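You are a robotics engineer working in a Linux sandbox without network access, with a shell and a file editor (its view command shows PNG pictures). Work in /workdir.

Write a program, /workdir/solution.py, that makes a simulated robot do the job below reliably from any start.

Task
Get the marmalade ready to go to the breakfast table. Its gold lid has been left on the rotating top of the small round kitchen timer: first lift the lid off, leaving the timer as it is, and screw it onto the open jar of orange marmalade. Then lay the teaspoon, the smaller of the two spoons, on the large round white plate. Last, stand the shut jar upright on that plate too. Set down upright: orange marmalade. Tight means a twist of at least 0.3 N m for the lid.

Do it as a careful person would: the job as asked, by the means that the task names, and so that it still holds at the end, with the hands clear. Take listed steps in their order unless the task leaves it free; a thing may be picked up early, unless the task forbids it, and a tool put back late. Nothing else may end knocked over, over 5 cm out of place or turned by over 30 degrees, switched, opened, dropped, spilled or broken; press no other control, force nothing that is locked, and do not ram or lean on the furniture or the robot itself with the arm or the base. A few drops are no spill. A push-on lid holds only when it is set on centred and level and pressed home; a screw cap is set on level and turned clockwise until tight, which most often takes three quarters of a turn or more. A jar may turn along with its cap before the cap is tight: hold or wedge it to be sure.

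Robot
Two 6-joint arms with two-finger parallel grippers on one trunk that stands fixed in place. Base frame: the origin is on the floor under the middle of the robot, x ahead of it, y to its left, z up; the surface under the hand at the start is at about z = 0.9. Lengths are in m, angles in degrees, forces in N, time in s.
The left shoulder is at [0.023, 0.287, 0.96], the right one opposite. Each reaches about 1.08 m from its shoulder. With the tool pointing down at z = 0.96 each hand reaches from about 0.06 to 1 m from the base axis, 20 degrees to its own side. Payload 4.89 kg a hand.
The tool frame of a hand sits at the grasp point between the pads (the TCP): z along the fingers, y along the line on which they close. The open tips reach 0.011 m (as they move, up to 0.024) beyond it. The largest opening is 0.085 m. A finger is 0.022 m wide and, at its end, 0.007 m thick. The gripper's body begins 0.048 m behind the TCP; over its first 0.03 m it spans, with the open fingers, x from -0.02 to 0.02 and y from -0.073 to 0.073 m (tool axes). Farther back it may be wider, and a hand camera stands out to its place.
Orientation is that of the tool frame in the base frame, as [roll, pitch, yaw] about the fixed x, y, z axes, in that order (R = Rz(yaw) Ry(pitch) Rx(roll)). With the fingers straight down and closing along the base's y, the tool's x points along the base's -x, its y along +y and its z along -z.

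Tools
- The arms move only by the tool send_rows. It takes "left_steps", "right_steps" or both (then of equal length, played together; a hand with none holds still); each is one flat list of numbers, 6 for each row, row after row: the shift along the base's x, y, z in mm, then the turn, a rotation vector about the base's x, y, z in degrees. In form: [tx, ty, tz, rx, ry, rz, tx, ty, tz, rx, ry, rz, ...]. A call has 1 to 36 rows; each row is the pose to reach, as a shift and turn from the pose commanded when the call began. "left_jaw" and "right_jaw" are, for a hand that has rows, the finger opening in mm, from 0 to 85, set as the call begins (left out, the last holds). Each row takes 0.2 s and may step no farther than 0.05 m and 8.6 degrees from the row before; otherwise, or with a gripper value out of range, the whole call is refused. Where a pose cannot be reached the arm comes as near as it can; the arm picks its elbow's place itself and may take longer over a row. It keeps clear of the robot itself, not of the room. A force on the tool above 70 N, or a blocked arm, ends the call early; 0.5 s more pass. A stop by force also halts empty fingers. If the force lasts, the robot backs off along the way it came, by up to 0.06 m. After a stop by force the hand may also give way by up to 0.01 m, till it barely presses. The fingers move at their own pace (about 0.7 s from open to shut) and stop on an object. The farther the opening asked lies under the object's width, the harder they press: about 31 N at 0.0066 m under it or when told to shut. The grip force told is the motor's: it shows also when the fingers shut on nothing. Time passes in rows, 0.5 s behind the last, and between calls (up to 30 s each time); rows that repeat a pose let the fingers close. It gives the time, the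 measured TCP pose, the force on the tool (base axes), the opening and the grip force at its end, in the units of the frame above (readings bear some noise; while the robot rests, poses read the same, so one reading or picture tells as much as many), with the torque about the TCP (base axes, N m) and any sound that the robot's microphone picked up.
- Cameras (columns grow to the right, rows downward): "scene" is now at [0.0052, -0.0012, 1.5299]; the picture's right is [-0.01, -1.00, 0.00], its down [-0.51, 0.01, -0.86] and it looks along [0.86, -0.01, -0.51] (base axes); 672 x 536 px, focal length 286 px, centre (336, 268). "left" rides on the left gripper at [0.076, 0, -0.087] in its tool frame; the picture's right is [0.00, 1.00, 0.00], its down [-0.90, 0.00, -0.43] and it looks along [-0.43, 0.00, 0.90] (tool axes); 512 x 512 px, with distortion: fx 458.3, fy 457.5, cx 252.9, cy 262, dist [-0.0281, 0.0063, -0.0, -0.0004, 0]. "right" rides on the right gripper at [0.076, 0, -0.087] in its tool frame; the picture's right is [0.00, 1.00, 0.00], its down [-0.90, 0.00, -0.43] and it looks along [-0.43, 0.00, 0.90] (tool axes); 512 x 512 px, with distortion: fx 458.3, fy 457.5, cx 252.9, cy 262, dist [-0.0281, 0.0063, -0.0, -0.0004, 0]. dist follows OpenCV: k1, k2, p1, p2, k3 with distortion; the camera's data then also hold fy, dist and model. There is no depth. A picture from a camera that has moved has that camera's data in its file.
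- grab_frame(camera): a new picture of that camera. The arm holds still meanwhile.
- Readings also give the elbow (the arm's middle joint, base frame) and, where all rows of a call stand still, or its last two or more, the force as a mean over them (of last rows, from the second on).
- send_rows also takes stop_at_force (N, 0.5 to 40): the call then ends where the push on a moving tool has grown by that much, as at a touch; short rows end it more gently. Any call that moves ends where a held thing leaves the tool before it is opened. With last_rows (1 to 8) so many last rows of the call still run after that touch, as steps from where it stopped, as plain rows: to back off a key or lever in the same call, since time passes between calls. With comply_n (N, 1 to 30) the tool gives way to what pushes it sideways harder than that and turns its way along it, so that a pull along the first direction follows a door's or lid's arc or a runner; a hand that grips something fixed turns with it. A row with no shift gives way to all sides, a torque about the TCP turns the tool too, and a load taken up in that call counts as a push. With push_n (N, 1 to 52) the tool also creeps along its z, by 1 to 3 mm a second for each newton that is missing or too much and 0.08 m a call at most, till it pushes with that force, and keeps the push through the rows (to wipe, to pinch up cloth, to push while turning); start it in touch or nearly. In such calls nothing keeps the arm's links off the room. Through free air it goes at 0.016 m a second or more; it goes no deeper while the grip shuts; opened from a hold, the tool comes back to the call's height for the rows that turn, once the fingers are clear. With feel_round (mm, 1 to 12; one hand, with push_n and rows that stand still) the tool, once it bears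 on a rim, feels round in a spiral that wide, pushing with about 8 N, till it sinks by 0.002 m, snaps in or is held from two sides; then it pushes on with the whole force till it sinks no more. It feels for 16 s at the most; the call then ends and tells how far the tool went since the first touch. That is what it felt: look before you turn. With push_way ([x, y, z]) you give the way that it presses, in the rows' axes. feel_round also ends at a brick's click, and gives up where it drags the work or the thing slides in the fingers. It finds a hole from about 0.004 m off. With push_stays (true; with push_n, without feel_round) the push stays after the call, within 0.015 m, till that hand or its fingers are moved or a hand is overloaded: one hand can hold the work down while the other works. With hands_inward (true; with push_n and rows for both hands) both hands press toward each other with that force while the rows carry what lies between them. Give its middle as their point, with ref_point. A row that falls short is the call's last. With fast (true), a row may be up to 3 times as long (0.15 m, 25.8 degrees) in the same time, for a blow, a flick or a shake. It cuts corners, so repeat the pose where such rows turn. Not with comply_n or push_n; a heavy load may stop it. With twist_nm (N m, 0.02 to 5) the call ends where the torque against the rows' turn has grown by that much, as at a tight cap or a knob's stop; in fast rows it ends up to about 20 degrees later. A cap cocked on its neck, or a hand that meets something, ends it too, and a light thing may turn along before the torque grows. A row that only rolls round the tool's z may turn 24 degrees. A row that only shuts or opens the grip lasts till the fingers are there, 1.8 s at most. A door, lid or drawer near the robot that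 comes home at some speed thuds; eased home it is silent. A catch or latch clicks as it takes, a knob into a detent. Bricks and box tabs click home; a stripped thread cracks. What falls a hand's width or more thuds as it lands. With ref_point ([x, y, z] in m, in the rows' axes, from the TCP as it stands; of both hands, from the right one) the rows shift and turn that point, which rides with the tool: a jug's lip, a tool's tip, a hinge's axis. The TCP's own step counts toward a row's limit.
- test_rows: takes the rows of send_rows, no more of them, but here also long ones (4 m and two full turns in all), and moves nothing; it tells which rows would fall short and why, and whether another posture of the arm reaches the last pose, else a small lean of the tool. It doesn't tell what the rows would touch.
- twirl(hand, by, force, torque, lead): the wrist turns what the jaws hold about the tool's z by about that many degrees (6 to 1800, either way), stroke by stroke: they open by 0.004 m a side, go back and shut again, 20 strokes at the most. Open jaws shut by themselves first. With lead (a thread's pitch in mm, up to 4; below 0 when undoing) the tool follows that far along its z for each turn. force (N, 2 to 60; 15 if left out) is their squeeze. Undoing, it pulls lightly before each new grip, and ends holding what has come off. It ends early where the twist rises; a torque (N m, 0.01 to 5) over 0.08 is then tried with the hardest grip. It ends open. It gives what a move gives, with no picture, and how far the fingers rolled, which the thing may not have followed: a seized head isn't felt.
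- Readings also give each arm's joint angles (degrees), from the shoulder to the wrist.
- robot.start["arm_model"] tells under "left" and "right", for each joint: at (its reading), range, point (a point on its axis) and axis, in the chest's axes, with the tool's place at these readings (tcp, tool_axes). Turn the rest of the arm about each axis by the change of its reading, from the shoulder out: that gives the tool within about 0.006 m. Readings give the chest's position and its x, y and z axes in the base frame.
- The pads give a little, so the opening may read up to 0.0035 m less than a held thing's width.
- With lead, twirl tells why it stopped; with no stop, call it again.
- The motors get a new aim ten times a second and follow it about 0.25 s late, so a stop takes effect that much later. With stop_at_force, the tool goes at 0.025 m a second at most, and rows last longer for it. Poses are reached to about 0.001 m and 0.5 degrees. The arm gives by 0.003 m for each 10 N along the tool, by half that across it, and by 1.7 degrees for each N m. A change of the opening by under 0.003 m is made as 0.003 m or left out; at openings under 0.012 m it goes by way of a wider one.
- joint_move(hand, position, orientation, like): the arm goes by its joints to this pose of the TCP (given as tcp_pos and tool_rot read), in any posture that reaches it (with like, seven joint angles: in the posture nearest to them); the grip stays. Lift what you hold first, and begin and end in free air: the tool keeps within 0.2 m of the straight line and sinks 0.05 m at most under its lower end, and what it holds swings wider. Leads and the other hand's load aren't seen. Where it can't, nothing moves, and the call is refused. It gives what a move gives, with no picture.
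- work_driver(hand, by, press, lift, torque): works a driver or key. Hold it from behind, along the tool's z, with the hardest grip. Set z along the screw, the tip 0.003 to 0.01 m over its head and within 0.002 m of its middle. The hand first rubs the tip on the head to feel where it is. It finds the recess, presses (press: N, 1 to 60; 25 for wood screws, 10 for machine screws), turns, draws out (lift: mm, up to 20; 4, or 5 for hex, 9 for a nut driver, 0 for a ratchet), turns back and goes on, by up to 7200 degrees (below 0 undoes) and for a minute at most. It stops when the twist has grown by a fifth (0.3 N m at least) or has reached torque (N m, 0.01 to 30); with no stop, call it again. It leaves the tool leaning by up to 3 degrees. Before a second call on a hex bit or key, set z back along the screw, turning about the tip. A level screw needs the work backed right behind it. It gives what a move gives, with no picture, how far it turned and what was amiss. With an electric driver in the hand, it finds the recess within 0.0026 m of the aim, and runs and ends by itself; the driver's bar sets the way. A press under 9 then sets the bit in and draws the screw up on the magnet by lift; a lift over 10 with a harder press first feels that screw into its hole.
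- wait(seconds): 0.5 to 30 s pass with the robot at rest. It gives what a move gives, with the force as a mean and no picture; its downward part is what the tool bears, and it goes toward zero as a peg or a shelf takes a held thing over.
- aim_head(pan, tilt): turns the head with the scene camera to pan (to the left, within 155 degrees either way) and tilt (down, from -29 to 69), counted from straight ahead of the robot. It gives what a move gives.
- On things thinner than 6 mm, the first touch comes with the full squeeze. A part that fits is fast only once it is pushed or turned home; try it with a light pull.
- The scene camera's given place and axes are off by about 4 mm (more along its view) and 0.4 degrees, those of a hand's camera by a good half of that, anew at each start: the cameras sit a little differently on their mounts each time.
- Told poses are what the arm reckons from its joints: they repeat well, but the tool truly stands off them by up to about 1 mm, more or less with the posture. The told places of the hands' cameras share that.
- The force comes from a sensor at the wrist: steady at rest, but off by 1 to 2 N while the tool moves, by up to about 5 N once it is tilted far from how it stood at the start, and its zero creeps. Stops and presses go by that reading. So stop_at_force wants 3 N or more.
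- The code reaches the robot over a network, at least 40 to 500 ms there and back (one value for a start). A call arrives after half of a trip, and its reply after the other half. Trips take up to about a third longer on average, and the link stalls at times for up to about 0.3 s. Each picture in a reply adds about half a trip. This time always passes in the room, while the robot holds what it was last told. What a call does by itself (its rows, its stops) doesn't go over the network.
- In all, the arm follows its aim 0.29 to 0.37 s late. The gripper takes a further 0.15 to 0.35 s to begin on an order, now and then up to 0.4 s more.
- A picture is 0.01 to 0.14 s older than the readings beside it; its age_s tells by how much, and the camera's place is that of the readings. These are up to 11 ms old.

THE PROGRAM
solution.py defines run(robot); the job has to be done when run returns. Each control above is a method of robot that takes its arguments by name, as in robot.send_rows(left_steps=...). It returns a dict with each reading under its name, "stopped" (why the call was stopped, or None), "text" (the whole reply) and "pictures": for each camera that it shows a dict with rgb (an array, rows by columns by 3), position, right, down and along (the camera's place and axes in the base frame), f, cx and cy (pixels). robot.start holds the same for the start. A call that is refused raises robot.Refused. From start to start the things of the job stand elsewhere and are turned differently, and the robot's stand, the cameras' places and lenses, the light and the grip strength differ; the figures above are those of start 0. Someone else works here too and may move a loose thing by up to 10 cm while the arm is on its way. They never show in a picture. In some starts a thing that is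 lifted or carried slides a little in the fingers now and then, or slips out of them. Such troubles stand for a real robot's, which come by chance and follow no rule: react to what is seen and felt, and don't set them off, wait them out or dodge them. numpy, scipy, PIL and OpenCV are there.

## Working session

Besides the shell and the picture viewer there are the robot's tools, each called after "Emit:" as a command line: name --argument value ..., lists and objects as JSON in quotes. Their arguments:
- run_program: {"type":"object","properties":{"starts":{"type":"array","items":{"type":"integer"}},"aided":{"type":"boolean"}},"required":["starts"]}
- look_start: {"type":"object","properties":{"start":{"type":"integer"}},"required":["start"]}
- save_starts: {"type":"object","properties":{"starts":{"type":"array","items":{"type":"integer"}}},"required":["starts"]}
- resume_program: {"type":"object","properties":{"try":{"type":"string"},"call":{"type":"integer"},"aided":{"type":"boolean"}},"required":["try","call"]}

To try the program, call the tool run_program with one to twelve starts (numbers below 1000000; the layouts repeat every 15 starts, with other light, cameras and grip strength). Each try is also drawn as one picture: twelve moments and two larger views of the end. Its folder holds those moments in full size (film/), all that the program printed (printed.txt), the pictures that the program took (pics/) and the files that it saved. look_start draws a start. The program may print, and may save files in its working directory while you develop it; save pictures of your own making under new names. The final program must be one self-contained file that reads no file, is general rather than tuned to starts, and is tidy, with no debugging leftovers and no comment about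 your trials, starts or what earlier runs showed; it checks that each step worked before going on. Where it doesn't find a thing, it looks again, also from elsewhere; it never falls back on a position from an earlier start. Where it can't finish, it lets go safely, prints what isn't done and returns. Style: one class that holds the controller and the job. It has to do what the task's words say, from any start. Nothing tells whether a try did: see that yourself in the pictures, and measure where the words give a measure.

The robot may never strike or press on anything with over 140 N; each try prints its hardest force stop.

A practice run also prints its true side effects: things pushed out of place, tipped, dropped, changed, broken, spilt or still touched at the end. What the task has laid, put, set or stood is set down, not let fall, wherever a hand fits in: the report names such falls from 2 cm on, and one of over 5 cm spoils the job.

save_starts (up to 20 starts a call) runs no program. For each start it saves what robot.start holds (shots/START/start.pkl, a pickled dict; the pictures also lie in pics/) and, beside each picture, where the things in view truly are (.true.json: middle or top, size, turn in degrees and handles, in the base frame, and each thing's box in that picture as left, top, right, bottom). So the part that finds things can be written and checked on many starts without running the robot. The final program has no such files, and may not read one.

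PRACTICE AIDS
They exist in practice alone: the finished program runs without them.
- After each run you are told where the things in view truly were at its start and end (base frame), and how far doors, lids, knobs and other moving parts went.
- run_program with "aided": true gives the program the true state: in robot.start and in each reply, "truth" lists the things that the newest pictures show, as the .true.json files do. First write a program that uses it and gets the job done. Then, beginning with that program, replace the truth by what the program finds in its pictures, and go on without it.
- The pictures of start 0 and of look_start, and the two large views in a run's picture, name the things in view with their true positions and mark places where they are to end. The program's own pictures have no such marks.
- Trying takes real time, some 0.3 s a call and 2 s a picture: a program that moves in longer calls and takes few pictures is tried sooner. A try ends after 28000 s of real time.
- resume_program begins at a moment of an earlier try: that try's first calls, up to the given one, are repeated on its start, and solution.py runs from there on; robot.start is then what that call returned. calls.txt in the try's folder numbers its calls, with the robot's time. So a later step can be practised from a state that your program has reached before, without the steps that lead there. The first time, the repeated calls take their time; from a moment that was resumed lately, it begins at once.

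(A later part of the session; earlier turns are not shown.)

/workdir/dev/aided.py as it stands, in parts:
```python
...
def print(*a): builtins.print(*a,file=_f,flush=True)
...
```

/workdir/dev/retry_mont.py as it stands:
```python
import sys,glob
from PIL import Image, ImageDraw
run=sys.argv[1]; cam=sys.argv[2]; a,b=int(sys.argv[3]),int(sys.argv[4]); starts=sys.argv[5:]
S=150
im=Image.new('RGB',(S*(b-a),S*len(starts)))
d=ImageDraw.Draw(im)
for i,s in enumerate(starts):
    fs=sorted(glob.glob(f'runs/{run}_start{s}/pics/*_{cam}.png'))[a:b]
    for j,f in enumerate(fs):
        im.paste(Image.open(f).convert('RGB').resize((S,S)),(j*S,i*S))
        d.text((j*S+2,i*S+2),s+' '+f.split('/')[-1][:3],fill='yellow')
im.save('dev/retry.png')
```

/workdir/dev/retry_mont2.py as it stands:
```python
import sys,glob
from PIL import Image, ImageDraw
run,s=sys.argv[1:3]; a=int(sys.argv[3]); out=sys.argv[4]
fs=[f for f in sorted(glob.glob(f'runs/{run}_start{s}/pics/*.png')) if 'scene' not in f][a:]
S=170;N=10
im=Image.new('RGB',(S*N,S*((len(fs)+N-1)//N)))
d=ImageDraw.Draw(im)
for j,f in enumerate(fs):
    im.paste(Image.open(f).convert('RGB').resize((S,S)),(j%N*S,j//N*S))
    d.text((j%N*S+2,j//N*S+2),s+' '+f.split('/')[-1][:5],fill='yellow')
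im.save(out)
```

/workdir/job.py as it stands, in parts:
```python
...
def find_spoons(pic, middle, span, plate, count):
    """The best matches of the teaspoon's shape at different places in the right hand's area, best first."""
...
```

View /workdir/dev/r1.png

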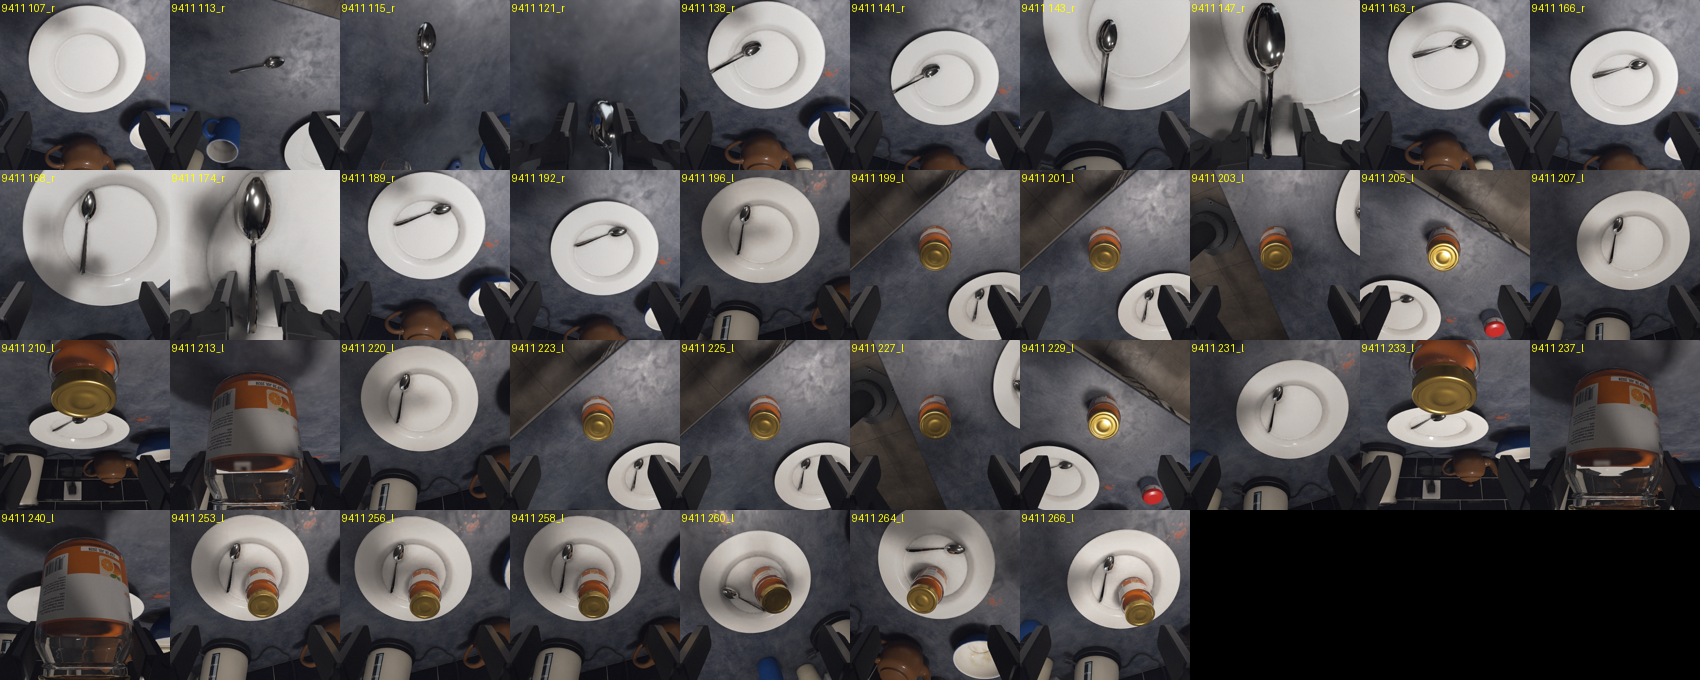

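View /workdir/dev/r2.png

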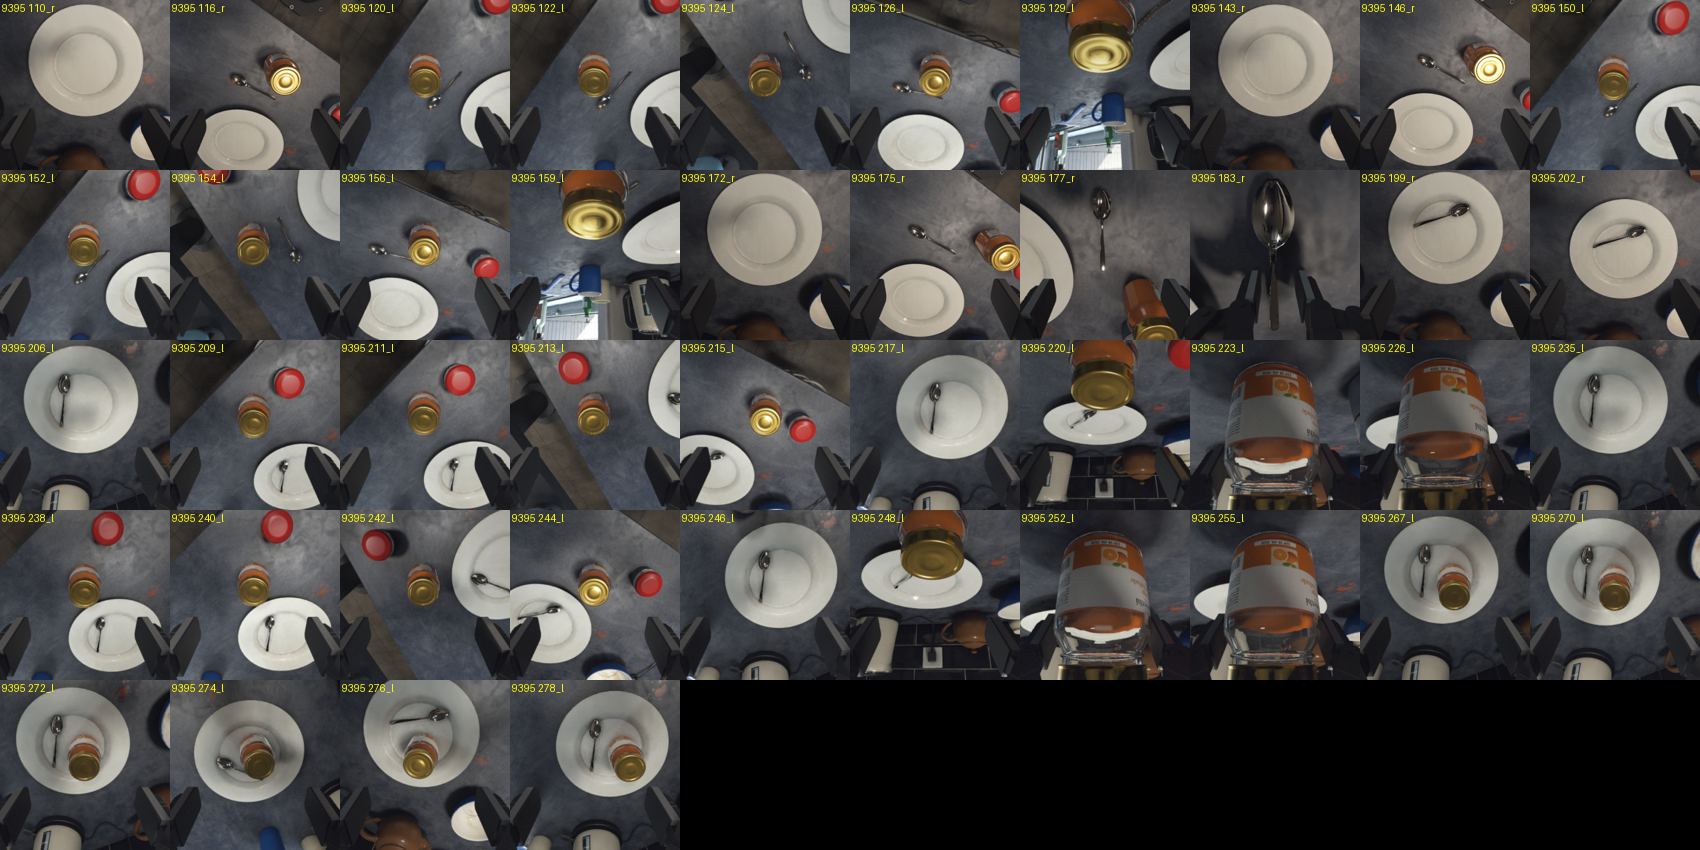

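View /workdir/dev/r3.png

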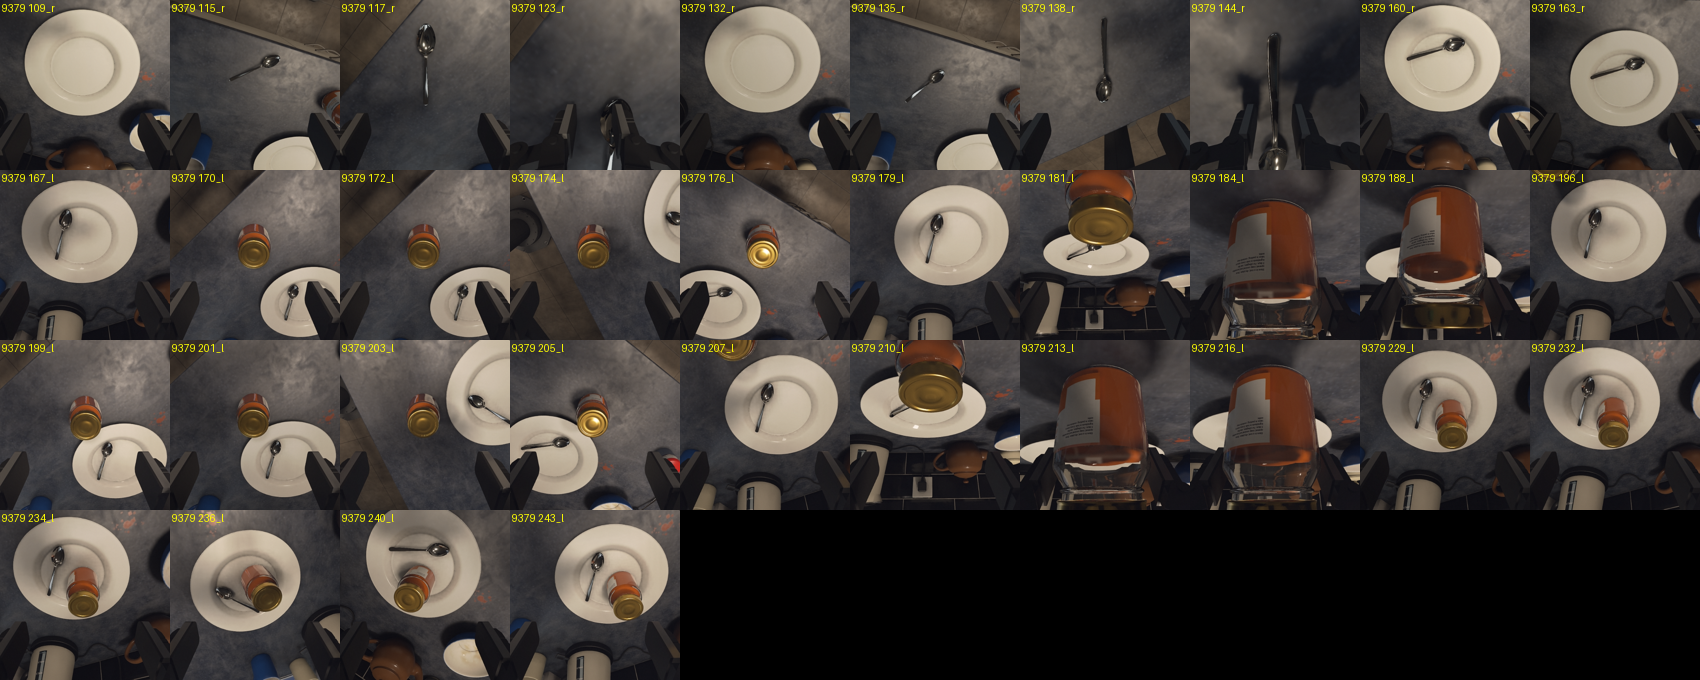

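View /workdir/dev/r4.png

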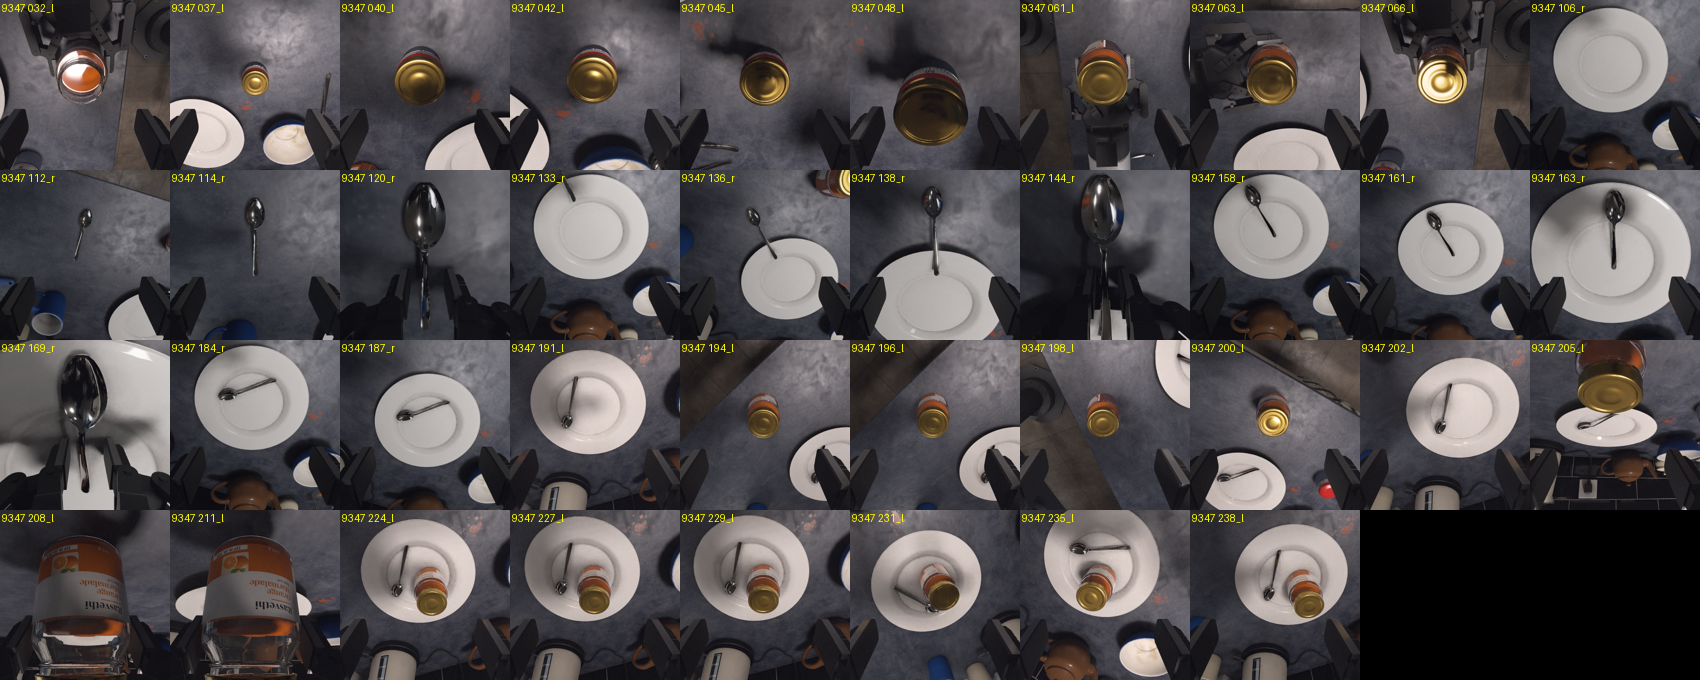

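Emit:
run_program --starts '[21009,21025,21041,21057,21073,21089,21105,21121,21137,21153,21169,21185]' --aided false

```text
start 21009: the program ran to its end; ended at 381 s after 162 calls; force stops 0; side effects: none; picture: runs/059_start21009/film.png
truly, at the start (base frame, m): orange marmalade jar middle [0.545, 0.013, 0.951], turned -72.0 degrees; teaspoon middle [0.538, -0.17, 0.907], turned -80.0 degrees; dinner plate middle [0.788, -0.048, 0.912], turned 5.0 degrees; kitchen timer middle [0.68, 0.225, 0.917], turned 75.0 degrees; mug middle [0.79, -0.32, 0.947], turned -125.0 degrees; lid middle [0.68, 0.225, 0.964], turned 75.0 degrees; tumbler middle [0.65, -0.52, 0.946], turned -90.0 degrees; dial middle [0.68, 0.225, 0.948], turned to 0.0 degrees (shut 0.0, open 355.0)
truly, at the end (base frame, m): orange marmalade jar middle [0.808, -0.031, 0.958], turned -72.0 degrees; teaspoon middle [0.76, -0.083, 0.913], turned -44.0 degrees; dinner plate middle [0.788, -0.048, 0.912], turned 5.0 degrees; kitchen timer middle [0.68, 0.225, 0.917], turned 75.0 degrees; tumbler middle [0.65, -0.52, 0.946], turned -90.0 degrees; dial middle [0.68, 0.225, 0.948], turned to 0.0 degrees (shut 0.0, open 355.0); dish brush middle [0.78, -0.55, 0.92], turned -82.0 degrees
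truly, parts that move: dial turns from 0 (shut) to 355 (open) degrees: 0 at the start, 0 to 0 on the way, 0 at the end; cutlery drawer slides from 0 (shut) to 400 (open) mm: 0 at the start, 0 to 0 on the way, 0 at the end; utensil drawer slides from 0 (shut) to 400 (open) mm: 0 at the start, 0 to 0 on the way, 0 at the end; kettle lid turns from 0 (shut) to 82 (open) degrees: -0 at the start, -0 to -0 on the way, -0 at the end; kettle switch turns from 0 (shut) to 14 (open) degrees: 0 at the start, 0 to 0 on the way, 0 at the end; food cupboard door turns from 0 (shut) to 100 (open) degrees: 0 at the start, 0 to 0 on the way, 0 at the end
Done: the jar is shut tight and stands on the plate beside the teaspoon.

start 21025: the program ran to its end; ended at 353 s after 163 calls; force stops 0; side effects: none; picture: runs/059_start21025/film.png
truly, at the start (base frame, m): orange marmalade jar middle [0.499, 0.128, 0.951], turned 5.0 degrees; teaspoon middle [0.45, -0.196, 0.907], turned -69.0 degrees; dinner plate middle [0.75, 0.06, 0.912], turned -90.0 degrees; kitchen timer middle [0.44, 0.299, 0.917], turned -82.0 degrees; lid middle [0.44, 0.299, 0.964], turned -82.0 degrees; dial middle [0.44, 0.299, 0.948], turned to 0.0 degrees (shut 0.0, open 355.0); mug middle [0.74, -0.27, 0.947], turned -125.0 degrees
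truly, at the end (base frame, m): orange marmalade jar middle [0.764, 0.08, 0.958], turned 5.0 degrees; teaspoon middle [0.724, 0.022, 0.915], turned -34.0 degrees; dinner plate middle [0.75, 0.06, 0.912], turned -90.0 degrees; kitchen timer middle [0.44, 0.299, 0.917], turned -82.0 degrees; dial middle [0.44, 0.299, 0.948], turned to 0.0 degrees (shut 0.0, open 355.0); tumbler middle [0.6, -0.47, 0.946], turned -90.0 degrees; dish brush middle [0.73, -0.5, 0.92], turned -82.0 degrees; spoon middle [0.755, 0.435, 0.909], turned -16.0 degrees; milk pan middle [0.76, 0.72, 0.949], turned 90.0 degrees; mug middle [0.74, -0.27, 0.947], turned -125.0 degrees
truly, parts that move: dial turns from 0 (shut) to 355 (open) degrees: 0 at the start, 0 to 0 on the way, 0 at the end; cutlery drawer slides from 0 (shut) to 400 (open) mm: 0 at the start, 0 to 0 on the way, 0 at the end; utensil drawer slides from 0 (shut) to 400 (open) mm: 0 at the start, 0 to 0 on the way, 0 at the end; kettle lid turns from 0 (shut) to 82 (open) degrees: -0 at the start, -0 to -0 on the way, -0 at the end; kettle switch turns from 0 (shut) to 14 (open) degrees: 0 at the start, 0 to 0 on the way, 0 at the end; food cupboard door turns from 0 (shut) to 100 (open) degrees: 0 at the start, 0 to 0 on the way, 0 at the end
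Done: the jar is shut tight and stands on the plate beside the teaspoon.

start 21041: the program ran to its end; ended at 412 s after 162 calls; force stops 0; side effects: none; picture: runs/059_start21041/film.png
truly, at the start (base frame, m): orange marmalade jar middle [0.577, 0.009, 0.951], turned -8.0 degrees; teaspoon middle [0.556, -0.243, 0.907], turned 75.0 degrees; dinner plate middle [0.8, 0.01, 0.912], turned -90.0 degrees; kitchen timer middle [0.493, 0.21, 0.917], turned -141.0 degrees; lid middle [0.493, 0.21, 0.964], turned -141.0 degrees; dial middle [0.493, 0.21, 0.948], turned to 0.0 degrees (shut 0.0, open 355.0); mug middle [0.79, -0.32, 0.947], turned -125.0 degrees; tumbler middle [0.65, -0.52, 0.946], turned -90.0 degrees
truly, at the end (base frame, m): orange marmalade jar middle [0.817, 0.03, 0.958], turned -8.0 degrees; teaspoon middle [0.773, -0.026, 0.913], turned -41.0 degrees; dinner plate middle [0.8, 0.01, 0.912], turned -90.0 degrees; kitchen timer middle [0.493, 0.21, 0.917], turned -141.0 degrees; tumbler middle [0.65, -0.52, 0.946], turned -90.0 degrees; dial middle [0.493, 0.21, 0.948], turned to 0.0 degrees (shut 0.0, open 355.0); dish brush middle [0.78, -0.55, 0.92], turned -82.0 degrees
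truly, parts that move: dial turns from 0 (shut) to 355 (open) degrees: 0 at the start, 0 to 0 on the way, 0 at the end; cutlery drawer slides from 0 (shut) to 400 (open) mm: 0 at the start, 0 to 0 on the way, 0 at the end; kettle switch turns from 0 (shut) to 14 (open) degrees: 0 at the start, 0 to 0 on the way, 0 at the end; utensil drawer slides from 0 (shut) to 400 (open) mm: 0 at the start, 0 to 0 on the way, 0 at the end; kettle lid turns from 0 (shut) to 82 (open) degrees: -0 at the start, -0 to -0 on the way, -0 at the end; food cupboard door turns from 0 (shut) to 100 (open) degrees: 0 at the start, 0 to 0 on the way, 0 at the end
Done: the jar is shut tight and stands on the plate beside the teaspoon.

start 21057: the program ran to its end; ended at 392 s after 183 calls; force stops 0; side effects: none; picture: runs/059_start21057/film.png
truly, at the start (base frame, m): orange marmalade jar middle [0.576, 0.048, 0.951], turned -15.0 degrees; teaspoon middle [0.796, -0.164, 0.907], turned 8.0 degrees; dinner plate middle [0.852, 0.021, 0.912], turned 91.0 degrees; kitchen timer middle [0.619, 0.174, 0.917], turned 120.0 degrees; lid middle [0.619, 0.174, 0.964], turned 120.0 degrees; dial middle [0.619, 0.174, 0.948], turned to 0.0 degrees (shut 0.0, open 355.0); mug middle [0.84, -0.32, 0.947], turned -125.0 degrees; tumbler middle [0.7, -0.52, 0.946], turned -90.0 degrees; cutlery drawer middle [0.709, 0.2, 0.754], slid to 0.0 (shut 0.0, open 0.4)
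truly, at the end (base frame, m): orange marmalade jar middle [0.869, 0.043, 0.958], turned -15.0 degrees; teaspoon middle [0.824, -0.012, 0.913], turned -43.0 degrees; dinner plate middle [0.852, 0.021, 0.912], turned 91.0 degrees; kitchen timer middle [0.619, 0.174, 0.917], turned 120.0 degrees; tumbler middle [0.7, -0.52, 0.946], turned -90.0 degrees; dial middle [0.619, 0.174, 0.948], turned to 0.0 degrees (shut 0.0, open 355.0)
truly, parts that move: dial turns from 0 (shut) to 355 (open) degrees: 0 at the start, 0 to 0 on the way, 0 at the end; cutlery drawer slides from 0 (shut) to 400 (open) mm: 0 at the start, 0 to 0 on the way, 0 at the end; utensil drawer slides from 0 (shut) to 400 (open) mm: 0 at the start, 0 to 0 on the way, 0 at the end; kettle lid turns from 0 (shut) to 82 (open) degrees: -0 at the start, -0 to -0 on the way, -0 at the end; kettle switch turns from 0 (shut) to 14 (open) degrees: 0 at the start, 0 to 0 on the way, 0 at the end
Done: the jar is shut tight and stands on the plate beside the teaspoon.

start 21073: the program ran to its end; ended at 355 s after 164 calls; force stops 0; side effects: none; picture: runs/059_start21073/film.png
truly, at the start (base frame, m): orange marmalade jar middle [0.51, 0.019, 0.951], turned 31.0 degrees; teaspoon middle [0.598, -0.178, 0.907], turned -168.0 degrees; dinner plate middle [0.8, 0.01, 0.912], turned -90.0 degrees; kitchen timer middle [0.65, 0.244, 0.917], turned -118.0 degrees; lid middle [0.65, 0.244, 0.964], turned -118.0 degrees; dial middle [0.65, 0.244, 0.948], turned to 0.0 degrees (shut 0.0, open 355.0)
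truly, at the end (base frame, m): orange marmalade jar middle [0.821, 0.03, 0.958], turned 25.0 degrees; teaspoon middle [0.776, -0.024, 0.914], turned 144.0 degrees; dinner plate middle [0.8, 0.01, 0.912], turned -90.0 degrees; kitchen timer middle [0.651, 0.244, 0.917], turned -118.0 degrees; tumbler middle [0.65, -0.52, 0.946], turned -90.0 degrees; dial middle [0.651, 0.244, 0.948], turned to 0.0 degrees (shut 0.0, open 355.0); dish brush middle [0.78, -0.55, 0.92], turned -82.0 degrees
truly, parts that move: dial turns from 0 (shut) to 355 (open) degrees: 0 at the start, 0 to 0 on the way, 0 at the end; cutlery drawer slides from 0 (shut) to 400 (open) mm: 0 at the start, 0 to 0 on the way, 0 at the end; utensil drawer slides from 0 (shut) to 400 (open) mm: 0 at the start, 0 to 0 on the way, 0 at the end; kettle lid turns from 0 (shut) to 82 (open) degrees: -0 at the start, -0 to -0 on the way, -0 at the end; kettle switch turns from 0 (shut) to 14 (open) degrees: 0 at the start, 0 to 0 on the way, 0 at the end
Done: the jar is shut tight and stands on the plate beside the teaspoon.

start 21089: the program ran to its end; ended at 380 s after 165 calls; force stops 0; side effects: none; picture: runs/059_start21089/film.png
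truly, at the start (base frame, m): orange marmalade jar middle [0.573, 0.029, 0.951], turned 114.0 degrees; teaspoon middle [0.612, -0.234, 0.907], turned -72.0 degrees; dinner plate middle [0.876, 0.026, 0.912], turned 180.0 degrees; kitchen timer middle [0.792, 0.261, 0.917], turned -170.0 degrees
truly, at the end (base frame, m): orange marmalade jar middle [0.892, 0.048, 0.958], turned 114.0 degrees; teaspoon middle [0.845, -0.006, 0.915], turned -41.0 degrees; dinner plate middle [0.876, 0.026, 0.912], turned 180.0 degrees; kitchen timer middle [0.792, 0.261, 0.917], turned -170.0 degrees; tumbler middle [0.7, -0.52, 0.946], turned -90.0 degrees
truly, parts that move: dial turns from 0 (shut) to 355 (open) degrees: 0 at the start, 0 to 0 on the way, 0 at the end; cutlery drawer slides from 0 (shut) to 400 (open) mm: 0 at the start, 0 to 0 on the way, 0 at the end; utensil drawer slides from 0 (shut) to 400 (open) mm: 0 at the start, 0 to 0 on the way, 0 at the end; kettle lid turns from 0 (shut) to 82 (open) degrees: -0 at the start, -0 to -0 on the way, -0 at the end; kettle switch turns from 0 (shut) to 14 (open) degrees: 0 at the start, 0 to 0 on the way, 0 at the end; food cupboard door turns from 0 (shut) to 100 (open) degrees: 0 at the start, 0 to 0 on the way, 0 at the end
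Done: the jar is shut tight and stands on the plate beside the teaspoon.

start 21105: the program ran to its end; ended at 412 s after 165 calls; force stops 0; side effects: none; picture: runs/059_start21105/film.png
truly, at the start (base frame, m): orange marmalade jar middle [0.6, -0.013, 0.951], turned 6.0 degrees; teaspoon middle [0.561, -0.205, 0.907], turned -109.0 degrees; dinner plate middle [0.85, -0.04, 0.912], turned -90.0 degrees; kitchen timer middle [0.619, 0.137, 0.917], turned -70.0 degrees; lid middle [0.619, 0.137, 0.964], turned -70.0 degrees; dial middle [0.619, 0.137, 0.948], turned to 0.0 degrees (shut 0.0, open 355.0); mug middle [0.84, -0.37, 0.947], turned -125.0 degrees
truly, at the end (base frame, m): orange marmalade jar middle [0.874, -0.026, 0.958], turned 6.0 degrees; teaspoon middle [0.824, -0.079, 0.917], turned 134.0 degrees; dinner plate middle [0.85, -0.04, 0.912], turned -90.0 degrees; kitchen timer middle [0.62, 0.137, 0.917], turned -70.0 degrees; tumbler middle [0.7, -0.57, 0.946], turned -90.0 degrees; dial middle [0.62, 0.137, 0.948], turned to 0.0 degrees (shut 0.0, open 355.0)
truly, parts that move: dial turns from 0 (shut) to 355 (open) degrees: 0 at the start, 0 to 0 on the way, 0 at the end; cutlery drawer slides from 0 (shut) to 400 (open) mm: 0 at the start, 0 to 0 on the way, 0 at the end; utensil drawer slides from 0 (shut) to 400 (open) mm: 0 at the start, 0 to 0 on the way, 0 at the end; kettle lid turns from 0 (shut) to 82 (open) degrees: -0 at the start, -0 to -0 on the way, -0 at the end; kettle switch turns from 0 (shut) to 14 (open) degrees: 0 at the start, 0 to 0 on the way, 0 at the end; food cupboard door turns from 0 (shut) to 100 (open) degrees: 0 at the start, 0 to 0 on the way, 0 at the end
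Done: the jar is shut tight and stands on the plate beside the teaspoon.

start 21121: the program ran to its end; ended at 364 s after 161 calls; force stops 0; side effects: none; picture: runs/059_start21121/film.png
truly, at the start (base frame, m): orange marmalade jar middle [0.596, 0.056, 0.951], turned -51.0 degrees; teaspoon middle [0.609, -0.226, 0.907], turned -115.0 degrees; dinner plate middle [0.807, 0.04, 0.912], turned 90.0 degrees; kitchen timer middle [0.659, 0.302, 0.917], turned -100.0 degrees; lid middle [0.659, 0.302, 0.964], turned -100.0 degrees; dial middle [0.659, 0.302, 0.948], turned to 0.0 degrees (shut 0.0, open 355.0); mug middle [0.79, -0.27, 0.947], turned -125.0 degrees; tumbler middle [0.65, -0.47, 0.946], turned -90.0 degrees; cereal bowl middle [0.865, 0.315, 0.934], turned -90.0 degrees; cutlery drawer middle [0.659, 0.25, 0.754], slid to 0.0 (shut 0.0, open 0.4); spoon middle [0.805, 0.435, 0.909], turned -16.0 degrees
truly, at the end (base frame, m): orange marmalade jar middle [0.823, 0.063, 0.958], turned -52.0 degrees; teaspoon middle [0.779, 0.008, 0.913], turned -44.0 degrees; dinner plate middle [0.807, 0.04, 0.912], turned 90.0 degrees; kitchen timer middle [0.659, 0.302, 0.917], turned -100.0 degrees; tumbler middle [0.65, -0.47, 0.946], turned -90.0 degrees; dial middle [0.659, 0.302, 0.948], turned to 0.0 degrees (shut 0.0, open 355.0); dish brush middle [0.78, -0.5, 0.92], turned -82.0 degrees
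truly, parts that move: dial turns from 0 (shut) to 355 (open) degrees: 0 at the start, 0 to 0 on the way, 0 at the end; cutlery drawer slides from 0 (shut) to 400 (open) mm: 0 at the start, 0 to 0 on the way, 0 at the end; kettle switch turns from 0 (shut) to 14 (open) degrees: 0 at the start, 0 to 0 on the way, 0 at the end; utensil drawer slides from 0 (shut) to 400 (open) mm: 0 at the start, 0 to 0 on the way, 0 at the end; kettle lid turns from 0 (shut) to 82 (open) degrees: -0 at the start, -0 to -0 on the way, -0 at the end; food cupboard door turns from 0 (shut) to 100 (open) degrees: 0 at the start, 0 to 0 on the way, 0 at the end
Done: the jar is shut tight and stands on the plate beside the teaspoon.

start 21137: the program ran to its end; ended at 403 s after 183 calls; force stops 0; side effects: none; picture: runs/059_start21137/film.png
truly, at the start (base frame, m): orange marmalade jar middle [0.576, -0.028, 0.951], turned -76.0 degrees; teaspoon middle [0.632, -0.275, 0.907], turned -179.0 degrees; dinner plate middle [0.85, 0.01, 0.912], turned -90.0 degrees; kitchen timer middle [0.709, 0.227, 0.917], turned 62.0 degrees; lid middle [0.709, 0.227, 0.964], turned 62.0 degrees; dial middle [0.709, 0.227, 0.948], turned to 0.0 degrees (shut 0.0, open 355.0); spoon middle [0.855, 0.385, 0.909], turned -16.0 degrees; cereal bowl middle [0.915, 0.265, 0.934], turned -90.0 degrees; tumbler middle [0.7, -0.52, 0.946], turned -90.0 degrees; mug middle [0.84, -0.32, 0.947], turned -125.0 degrees; cutlery drawer middle [0.709, 0.2, 0.754], slid to 0.0 (shut 0.0, open 0.4); fork middle [0.875, 0.475, 0.911], turned 18.0 degrees
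truly, at the end (base frame, m): orange marmalade jar middle [0.868, 0.034, 0.958], turned -76.0 degrees; teaspoon middle [0.827, -0.023, 0.913], turned -37.0 degrees; dinner plate middle [0.85, 0.01, 0.912], turned -90.0 degrees; kitchen timer middle [0.709, 0.227, 0.917], turned 62.0 degrees; tumbler middle [0.7, -0.52, 0.946], turned -90.0 degrees; dial middle [0.709, 0.227, 0.948], turned to 0.0 degrees (shut 0.0, open 355.0)
truly, parts that move: dial turns from 0 (shut) to 355 (open) degrees: 0 at the start, 0 to 0 on the way, 0 at the end; cutlery drawer slides from 0 (shut) to 400 (open) mm: 0 at the start, 0 to 0 on the way, 0 at the end; utensil drawer slides from 0 (shut) to 400 (open) mm: 0 at the start, 0 to 0 on the way, 0 at the end; kettle lid turns from 0 (shut) to 82 (open) degrees: -0 at the start, -0 to -0 on the way, -0 at the end; kettle switch turns from 0 (shut) to 14 (open) degrees: 0 at the start, 0 to 0 on the way, 0 at the end; food cupboard door turns from 0 (shut) to 100 (open) degrees: 0 at the start, 0 to 0 on the way, 0 at the end
Done: the jar is shut tight and stands on the plate beside the teaspoon.

start 21153: the program ran to its end; ended at 339 s after 162 calls; force stops 0; side effects: none; picture: runs/059_start21153/film.png
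truly, at the start (base frame, m): orange marmalade jar middle [0.555, -0.029, 0.951], turned 153.0 degrees; teaspoon middle [0.597, -0.22, 0.907], turned 46.0 degrees; dinner plate middle [0.8, 0.01, 0.912], turned -90.0 degrees; kitchen timer middle [0.54, 0.231, 0.917], turned -23.0 degrees; lid middle [0.54, 0.231, 0.964], turned -23.0 degrees; dial middle [0.54, 0.231, 0.948], turned to 0.0 degrees (shut 0.0, open 355.0); cereal bowl middle [0.865, 0.265, 0.934], turned -90.0 degrees; spoon middle [0.805, 0.385, 0.909], turned -16.0 degrees; cutlery drawer middle [0.659, 0.2, 0.754], slid to 0.0 (shut 0.0, open 0.4)
truly, at the end (base frame, m): orange marmalade jar middle [0.821, 0.03, 0.958], turned 153.0 degrees; teaspoon middle [0.772, -0.024, 0.913], turned -42.0 degrees; dinner plate middle [0.8, 0.01, 0.912], turned -90.0 degrees; kitchen timer middle [0.54, 0.231, 0.917], turned -23.0 degrees; tumbler middle [0.65, -0.52, 0.946], turned -90.0 degrees; dial middle [0.54, 0.231, 0.948], turned to 0.0 degrees (shut 0.0, open 355.0); dish brush middle [0.78, -0.55, 0.92], turned -82.0 degrees
truly, parts that move: dial turns from 0 (shut) to 355 (open) degrees: 0 at the start, 0 to 0 on the way, 0 at the end; cutlery drawer slides from 0 (shut) to 400 (open) mm: 0 at the start, 0 to 0 on the way, 0 at the end; kettle switch turns from 0 (shut) to 14 (open) degrees: 0 at the start, 0 to 0 on the way, 0 at the end; utensil drawer slides from 0 (shut) to 400 (open) mm: 0 at the start, 0 to 0 on the way, 0 at the end; kettle lid turns from 0 (shut) to 82 (open) degrees: -0 at the start, -0 to -0 on the way, -0 at the end; food cupboard door turns from 0 (shut) to 100 (open) degrees: 0 at the start, 0 to 0 on the way, 0 at the end
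Done: the jar is shut tight and stands on the plate beside the teaspoon.

start 21169: the program ran to its end; ended at 388 s after 164 calls; force stops 0; side effects: none; picture: runs/059_start21169/film.png
truly, at the start (base frame, m): orange marmalade jar middle [0.594, -0.023, 0.951], turned 14.0 degrees; teaspoon middle [0.57, -0.265, 0.907], turned 134.0 degrees; dinner plate middle [0.85, -0.04, 0.912], turned -90.0 degrees; kitchen timer middle [0.675, 0.235, 0.917], turned 143.0 degrees; lid middle [0.675, 0.235, 0.964], turned 143.0 degrees; dial middle [0.675, 0.235, 0.948], turned to 0.0 degrees (shut 0.0, open 355.0); mug middle [0.84, -0.37, 0.947], turned -125.0 degrees; tumbler middle [0.7, -0.57, 0.946], turned -90.0 degrees
truly, at the end (base frame, m): orange marmalade jar middle [0.871, -0.018, 0.958], turned 15.0 degrees; teaspoon middle [0.823, -0.071, 0.913], turned 141.0 degrees; dinner plate middle [0.85, -0.04, 0.912], turned -90.0 degrees; kitchen timer middle [0.675, 0.235, 0.917], turned 143.0 degrees; tumbler middle [0.7, -0.57, 0.946], turned -90.0 degrees; dial middle [0.675, 0.235, 0.948], turned to 0.0 degrees (shut 0.0, open 355.0)
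truly, parts that move: dial turns from 0 (shut) to 355 (open) degrees: 0 at the start, 0 to 0 on the way, 0 at the end; cutlery drawer slides from 0 (shut) to 400 (open) mm: 0 at the start, 0 to 0 on the way, 0 at the end; utensil drawer slides from 0 (shut) to 400 (open) mm: 0 at the start, 0 to 0 on the way, 0 at the end; kettle lid turns from 0 (shut) to 82 (open) degrees: -0 at the start, -0 to -0 on the way, -0 at the end; kettle switch turns from 0 (shut) to 14 (open) degrees: 0 at the start, 0 to 0 on the way, 0 at the end; food cupboard door turns from 0 (shut) to 100 (open) degrees: 0 at the start, 0 to 0 on the way, 0 at the end
Done: the jar is shut tight and stands on the plate beside the teaspoon.

start 21185: the program ran to its end; ended at 635 s after 259 calls; force stops 0; side effects: none; picture: runs/059_start21185/film.png
truly, at the start (base frame, m): orange marmalade jar middle [0.484, -0.084, 0.951], turned -122.0 degrees; teaspoon middle [0.566, -0.103, 0.907], turned -90.0 degrees; dinner plate middle [0.75, -0.04, 0.912], turned -90.0 degrees; kitchen timer middle [0.493, 0.117, 0.917], turned -146.0 degrees; lid middle [0.493, 0.117, 0.964], turned -146.0 degrees; dial middle [0.493, 0.117, 0.948], turned to 0.0 degrees (shut 0.0, open 355.0); mug middle [0.74, -0.37, 0.947], turned -125.0 degrees; cereal bowl middle [0.815, 0.215, 0.934], turned -90.0 degrees; tumbler middle [0.6, -0.57, 0.946], turned -90.0 degrees; spoon middle [0.755, 0.335, 0.909], turned -16.0 degrees; cutlery drawer middle [0.609, 0.15, 0.754], slid to 0.0 (shut 0.0, open 0.4); fork middle [0.775, 0.425, 0.911], turned 18.0 degrees
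truly, at the end (base frame, m): orange marmalade jar middle [0.767, -0.018, 0.958], turned -130.0 degrees; teaspoon middle [0.721, -0.071, 0.913], turned 140.0 degrees; dinner plate middle [0.75, -0.04, 0.912], turned -90.0 degrees; kitchen timer middle [0.493, 0.117, 0.917], turned -146.0 degrees; tumbler middle [0.6, -0.57, 0.946], turned -90.0 degrees; mug middle [0.74, -0.37, 0.947], turned -125.0 degrees; milk pan middle [0.76, 0.62, 0.949], turned 90.0 degrees; dish brush middle [0.73, -0.6, 0.92], turned -82.0 degrees; dial middle [0.493, 0.117, 0.948], turned to 0.1 degrees (shut 0.0, open 355.0)
truly, parts that move: dial turns from 0 (shut) to 355 (open) degrees: 0 at the start, 0 to 0.1 on the way, 0.1 at the end; cutlery drawer slides from 0 (shut) to 400 (open) mm: 0 at the start, 0 to 0 on the way, 0 at the end; utensil drawer slides from 0 (shut) to 400 (open) mm: 0 at the start, 0 to 0 on the way, 0 at the end; kettle lid turns from 0 (shut) to 82 (open) degrees: -0 at the start, -0 to -0 on the way, -0 at the end; kettle switch turns from 0 (shut) to 14 (open) degrees: 0 at the start, 0 to 0 on the way, 0 at the end
Done: the jar is shut tight and stands on the plate beside the teaspoon.
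```

```bash
cd /workdir && for d in runs/059_start*; do echo -n "${d#*start}: "; ls $d/pics | grep png | sed -E 's/^[0-9]+_(.).*/\1/' | tr -d '\n'; echo; done
python3 dev/retry_mont2.py 059 21185 19 dev/r1.png; python3 dev/retry_mont.py 059 right 2 13 21057 21137; cmp job.py solution.py && cmp solution.py runs/059_start21185/solution.py && echo same; grep -nE "open\(|truth|pickle|imwrite|\.save|sleep" solution.py
```

```text
21009: lrsslllllllllsllllllllsrssrrrsssrsrslsllllllllssslslllll
21025: lrsslllllllllsllllllllsrssrrrsssrsrslsllllllllssslslllll
21041: lrsslllllllllsllllllllsrssrrrsssrsrslsllllllllssslslllll
21057: lrsslllllllllsllllllllsrssrrrsrsrrrrsssrsrslsllllllllssslslllll
21073: lrsslllllllllsllllllllsrssrrrsssrsrslsllllllllssslslllll
21089: lrsslllllllllsllllllllsrssrrrsssrsrslsllllllllssslslllll
21105: lrsslllllllllsllllllllsrssrrrsssrsrslsllllllllssslslllll
21121: lrsslllllllllsllllllllsrssrrrsssrsrslsllllllllssslslllll
21137: lrsslllllllllsllllllllsrssrrrsrsrrrrsssrsrslsllllllllssslslllll
21153: lrsslllllllllsllllllllsrssrrrsssrsrslsllllllllssslslllll
21169: lrsslllllllllsllllllllsrssrrrsssrsrslsllllllllssslslllll
21185: lrsslllllllllsllllllllsrssrrlllllsrsrrrsrsrsrrrrrrrrrrrrrsssrsrslslllllllslsllllllllssslslllll
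same
```

View /workdir/dev/r1.png

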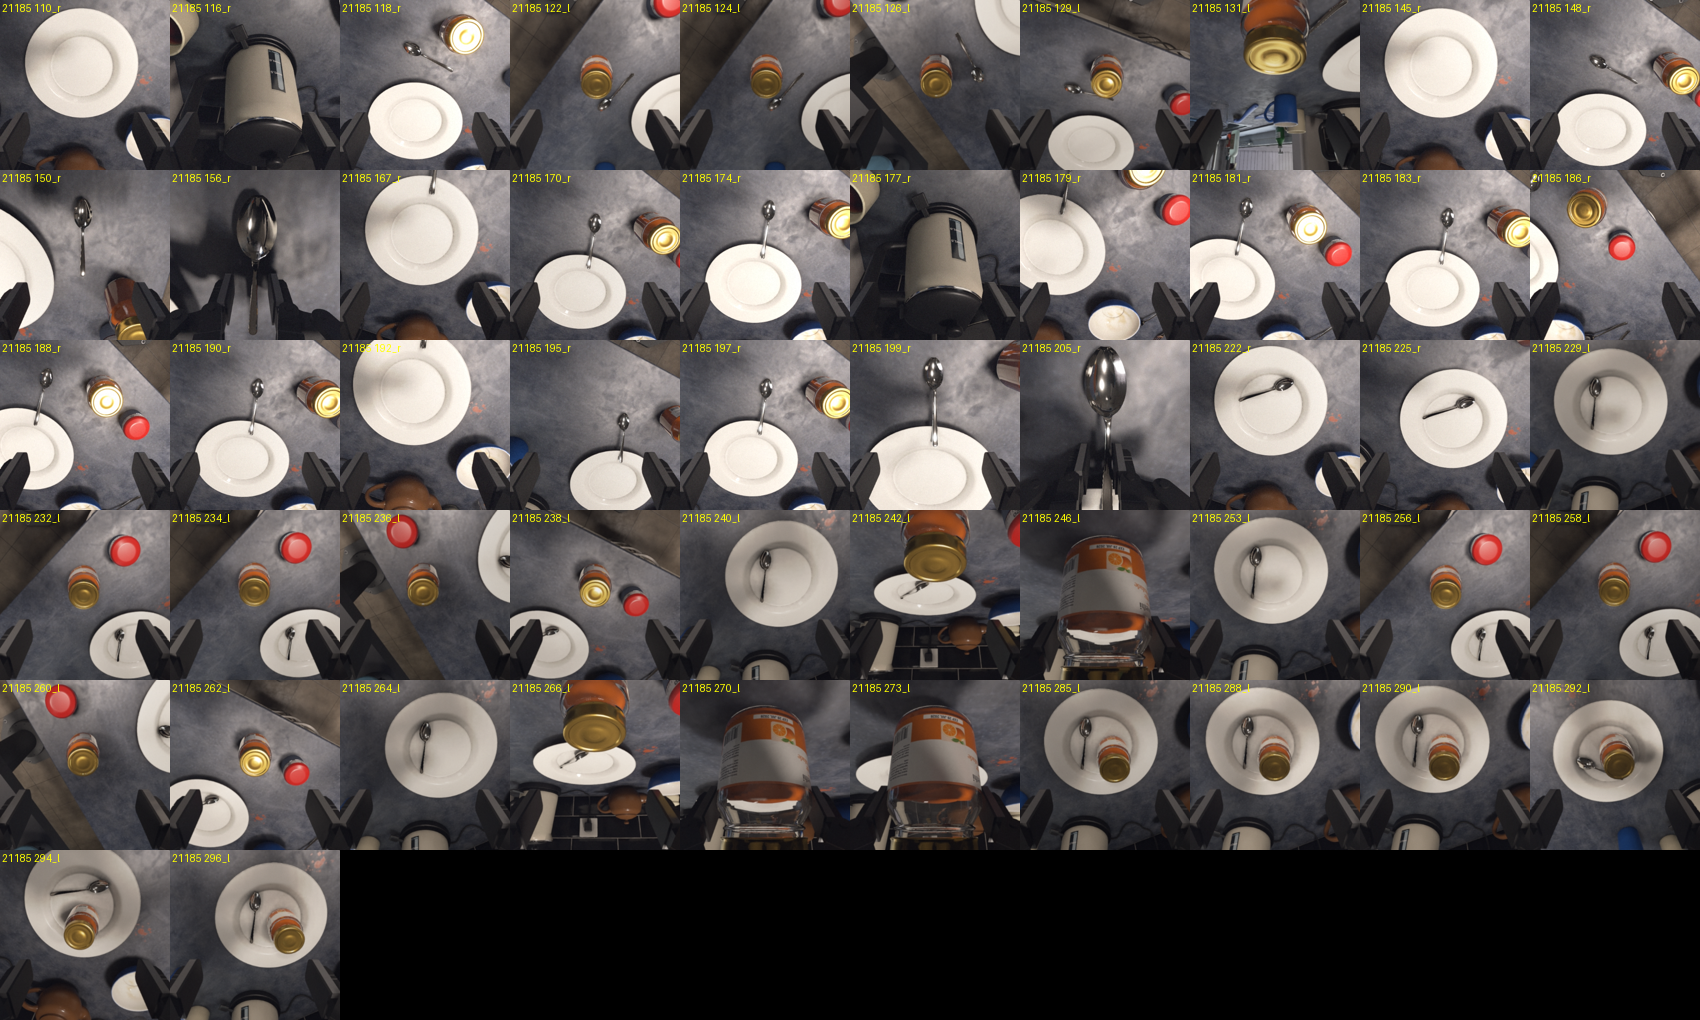

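View /workdir/dev/retry.png

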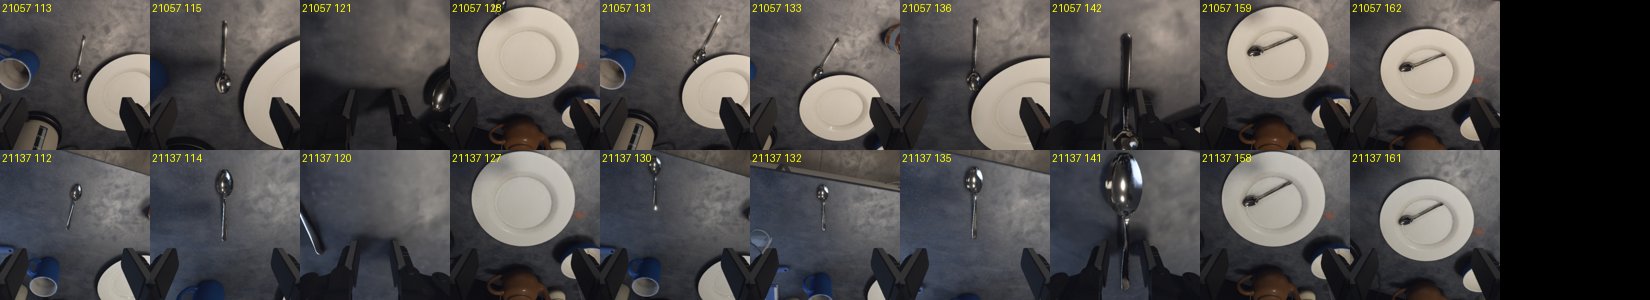

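```bash
cd /workdir && cat > dev/e_lean.py <<'EOF'
import sys,json,glob,numpy as np
from PIL import Image
sys.path.insert(0,'.')
import job
def load(f):
    p=json.load(open(f[:-4]+'.json')); p=p.get('camera',p) if isinstance(p.get('camera'),dict) else p
    p['rgb']=np.array(Image.open(f).convert('RGB')); p['position']=np.array(p['position']); return p
for run,ids,near,plate in (('059_start21185',(170,174,181,183,190,195,197,199),(0.59,-0.115),(0.75,-0.04)),('058_start9347',(136,138),(0.72,-0.11),(0.85,0.01))):
    for i in ids:
        p=load(f'runs/{run}/pics/{i:03d}_right.png')
        print(run,i,[(round(s,2),m.round(3).tolist(),round(h)) for s,m,h in job.find_spoons(p,np.array(near),0.1,np.array(plate),3)])
EOF
python3 dev/e_lean.py
```

```text
059_start21185 170 [(1.01, [0.601, -0.095], 25), (0.8, [0.516, -0.068], 296), (0.57, [0.553, -0.11], 196)]
059_start21185 174 [(1.07, [0.6, -0.096], 25), (0.71, [0.519, -0.068], 300), (0.46, [0.552, -0.022], 13)]
059_start21185 181 [(1.42, [0.598, -0.096], 200), (0.59, [0.533, -0.068], 288), (0.59, [0.651, -0.077], 18)]
059_start21185 183 [(1.03, [0.601, -0.094], 26), (0.78, [0.52, -0.067], 299), (0.48, [0.552, -0.11], 197)]
059_start21185 190 [(1.02, [0.601, -0.094], 25), (0.83, [0.518, -0.068], 297), (0.49, [0.551, -0.11], 196)]
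059_start21185 195 [(1.17, [0.594, -0.094], 204), (0.86, [0.652, -0.124], 141), (0.76, [0.634, -0.014], 284)]
059_start21185 197 [(0.98, [0.601, -0.095], 25), (0.78, [0.517, -0.069], 296), (0.48, [0.552, -0.11], 196)]
059_start21185 199 [(1.27, [0.599, -0.096], 201), (0.57, [0.536, -0.076], 289), (0.44, [0.665, -0.066], 28)]
058_start9347 136 [(1.38, [0.75, -0.111], 231), (0.99, [0.732, -0.056], 289), (0.58, [0.702, -0.105], 283)]
058_start9347 138 [(1.21, [0.749, -0.111], 233), (0.94, [0.733, -0.061], 291), (0.56, [0.791, -0.057], 47)]
```

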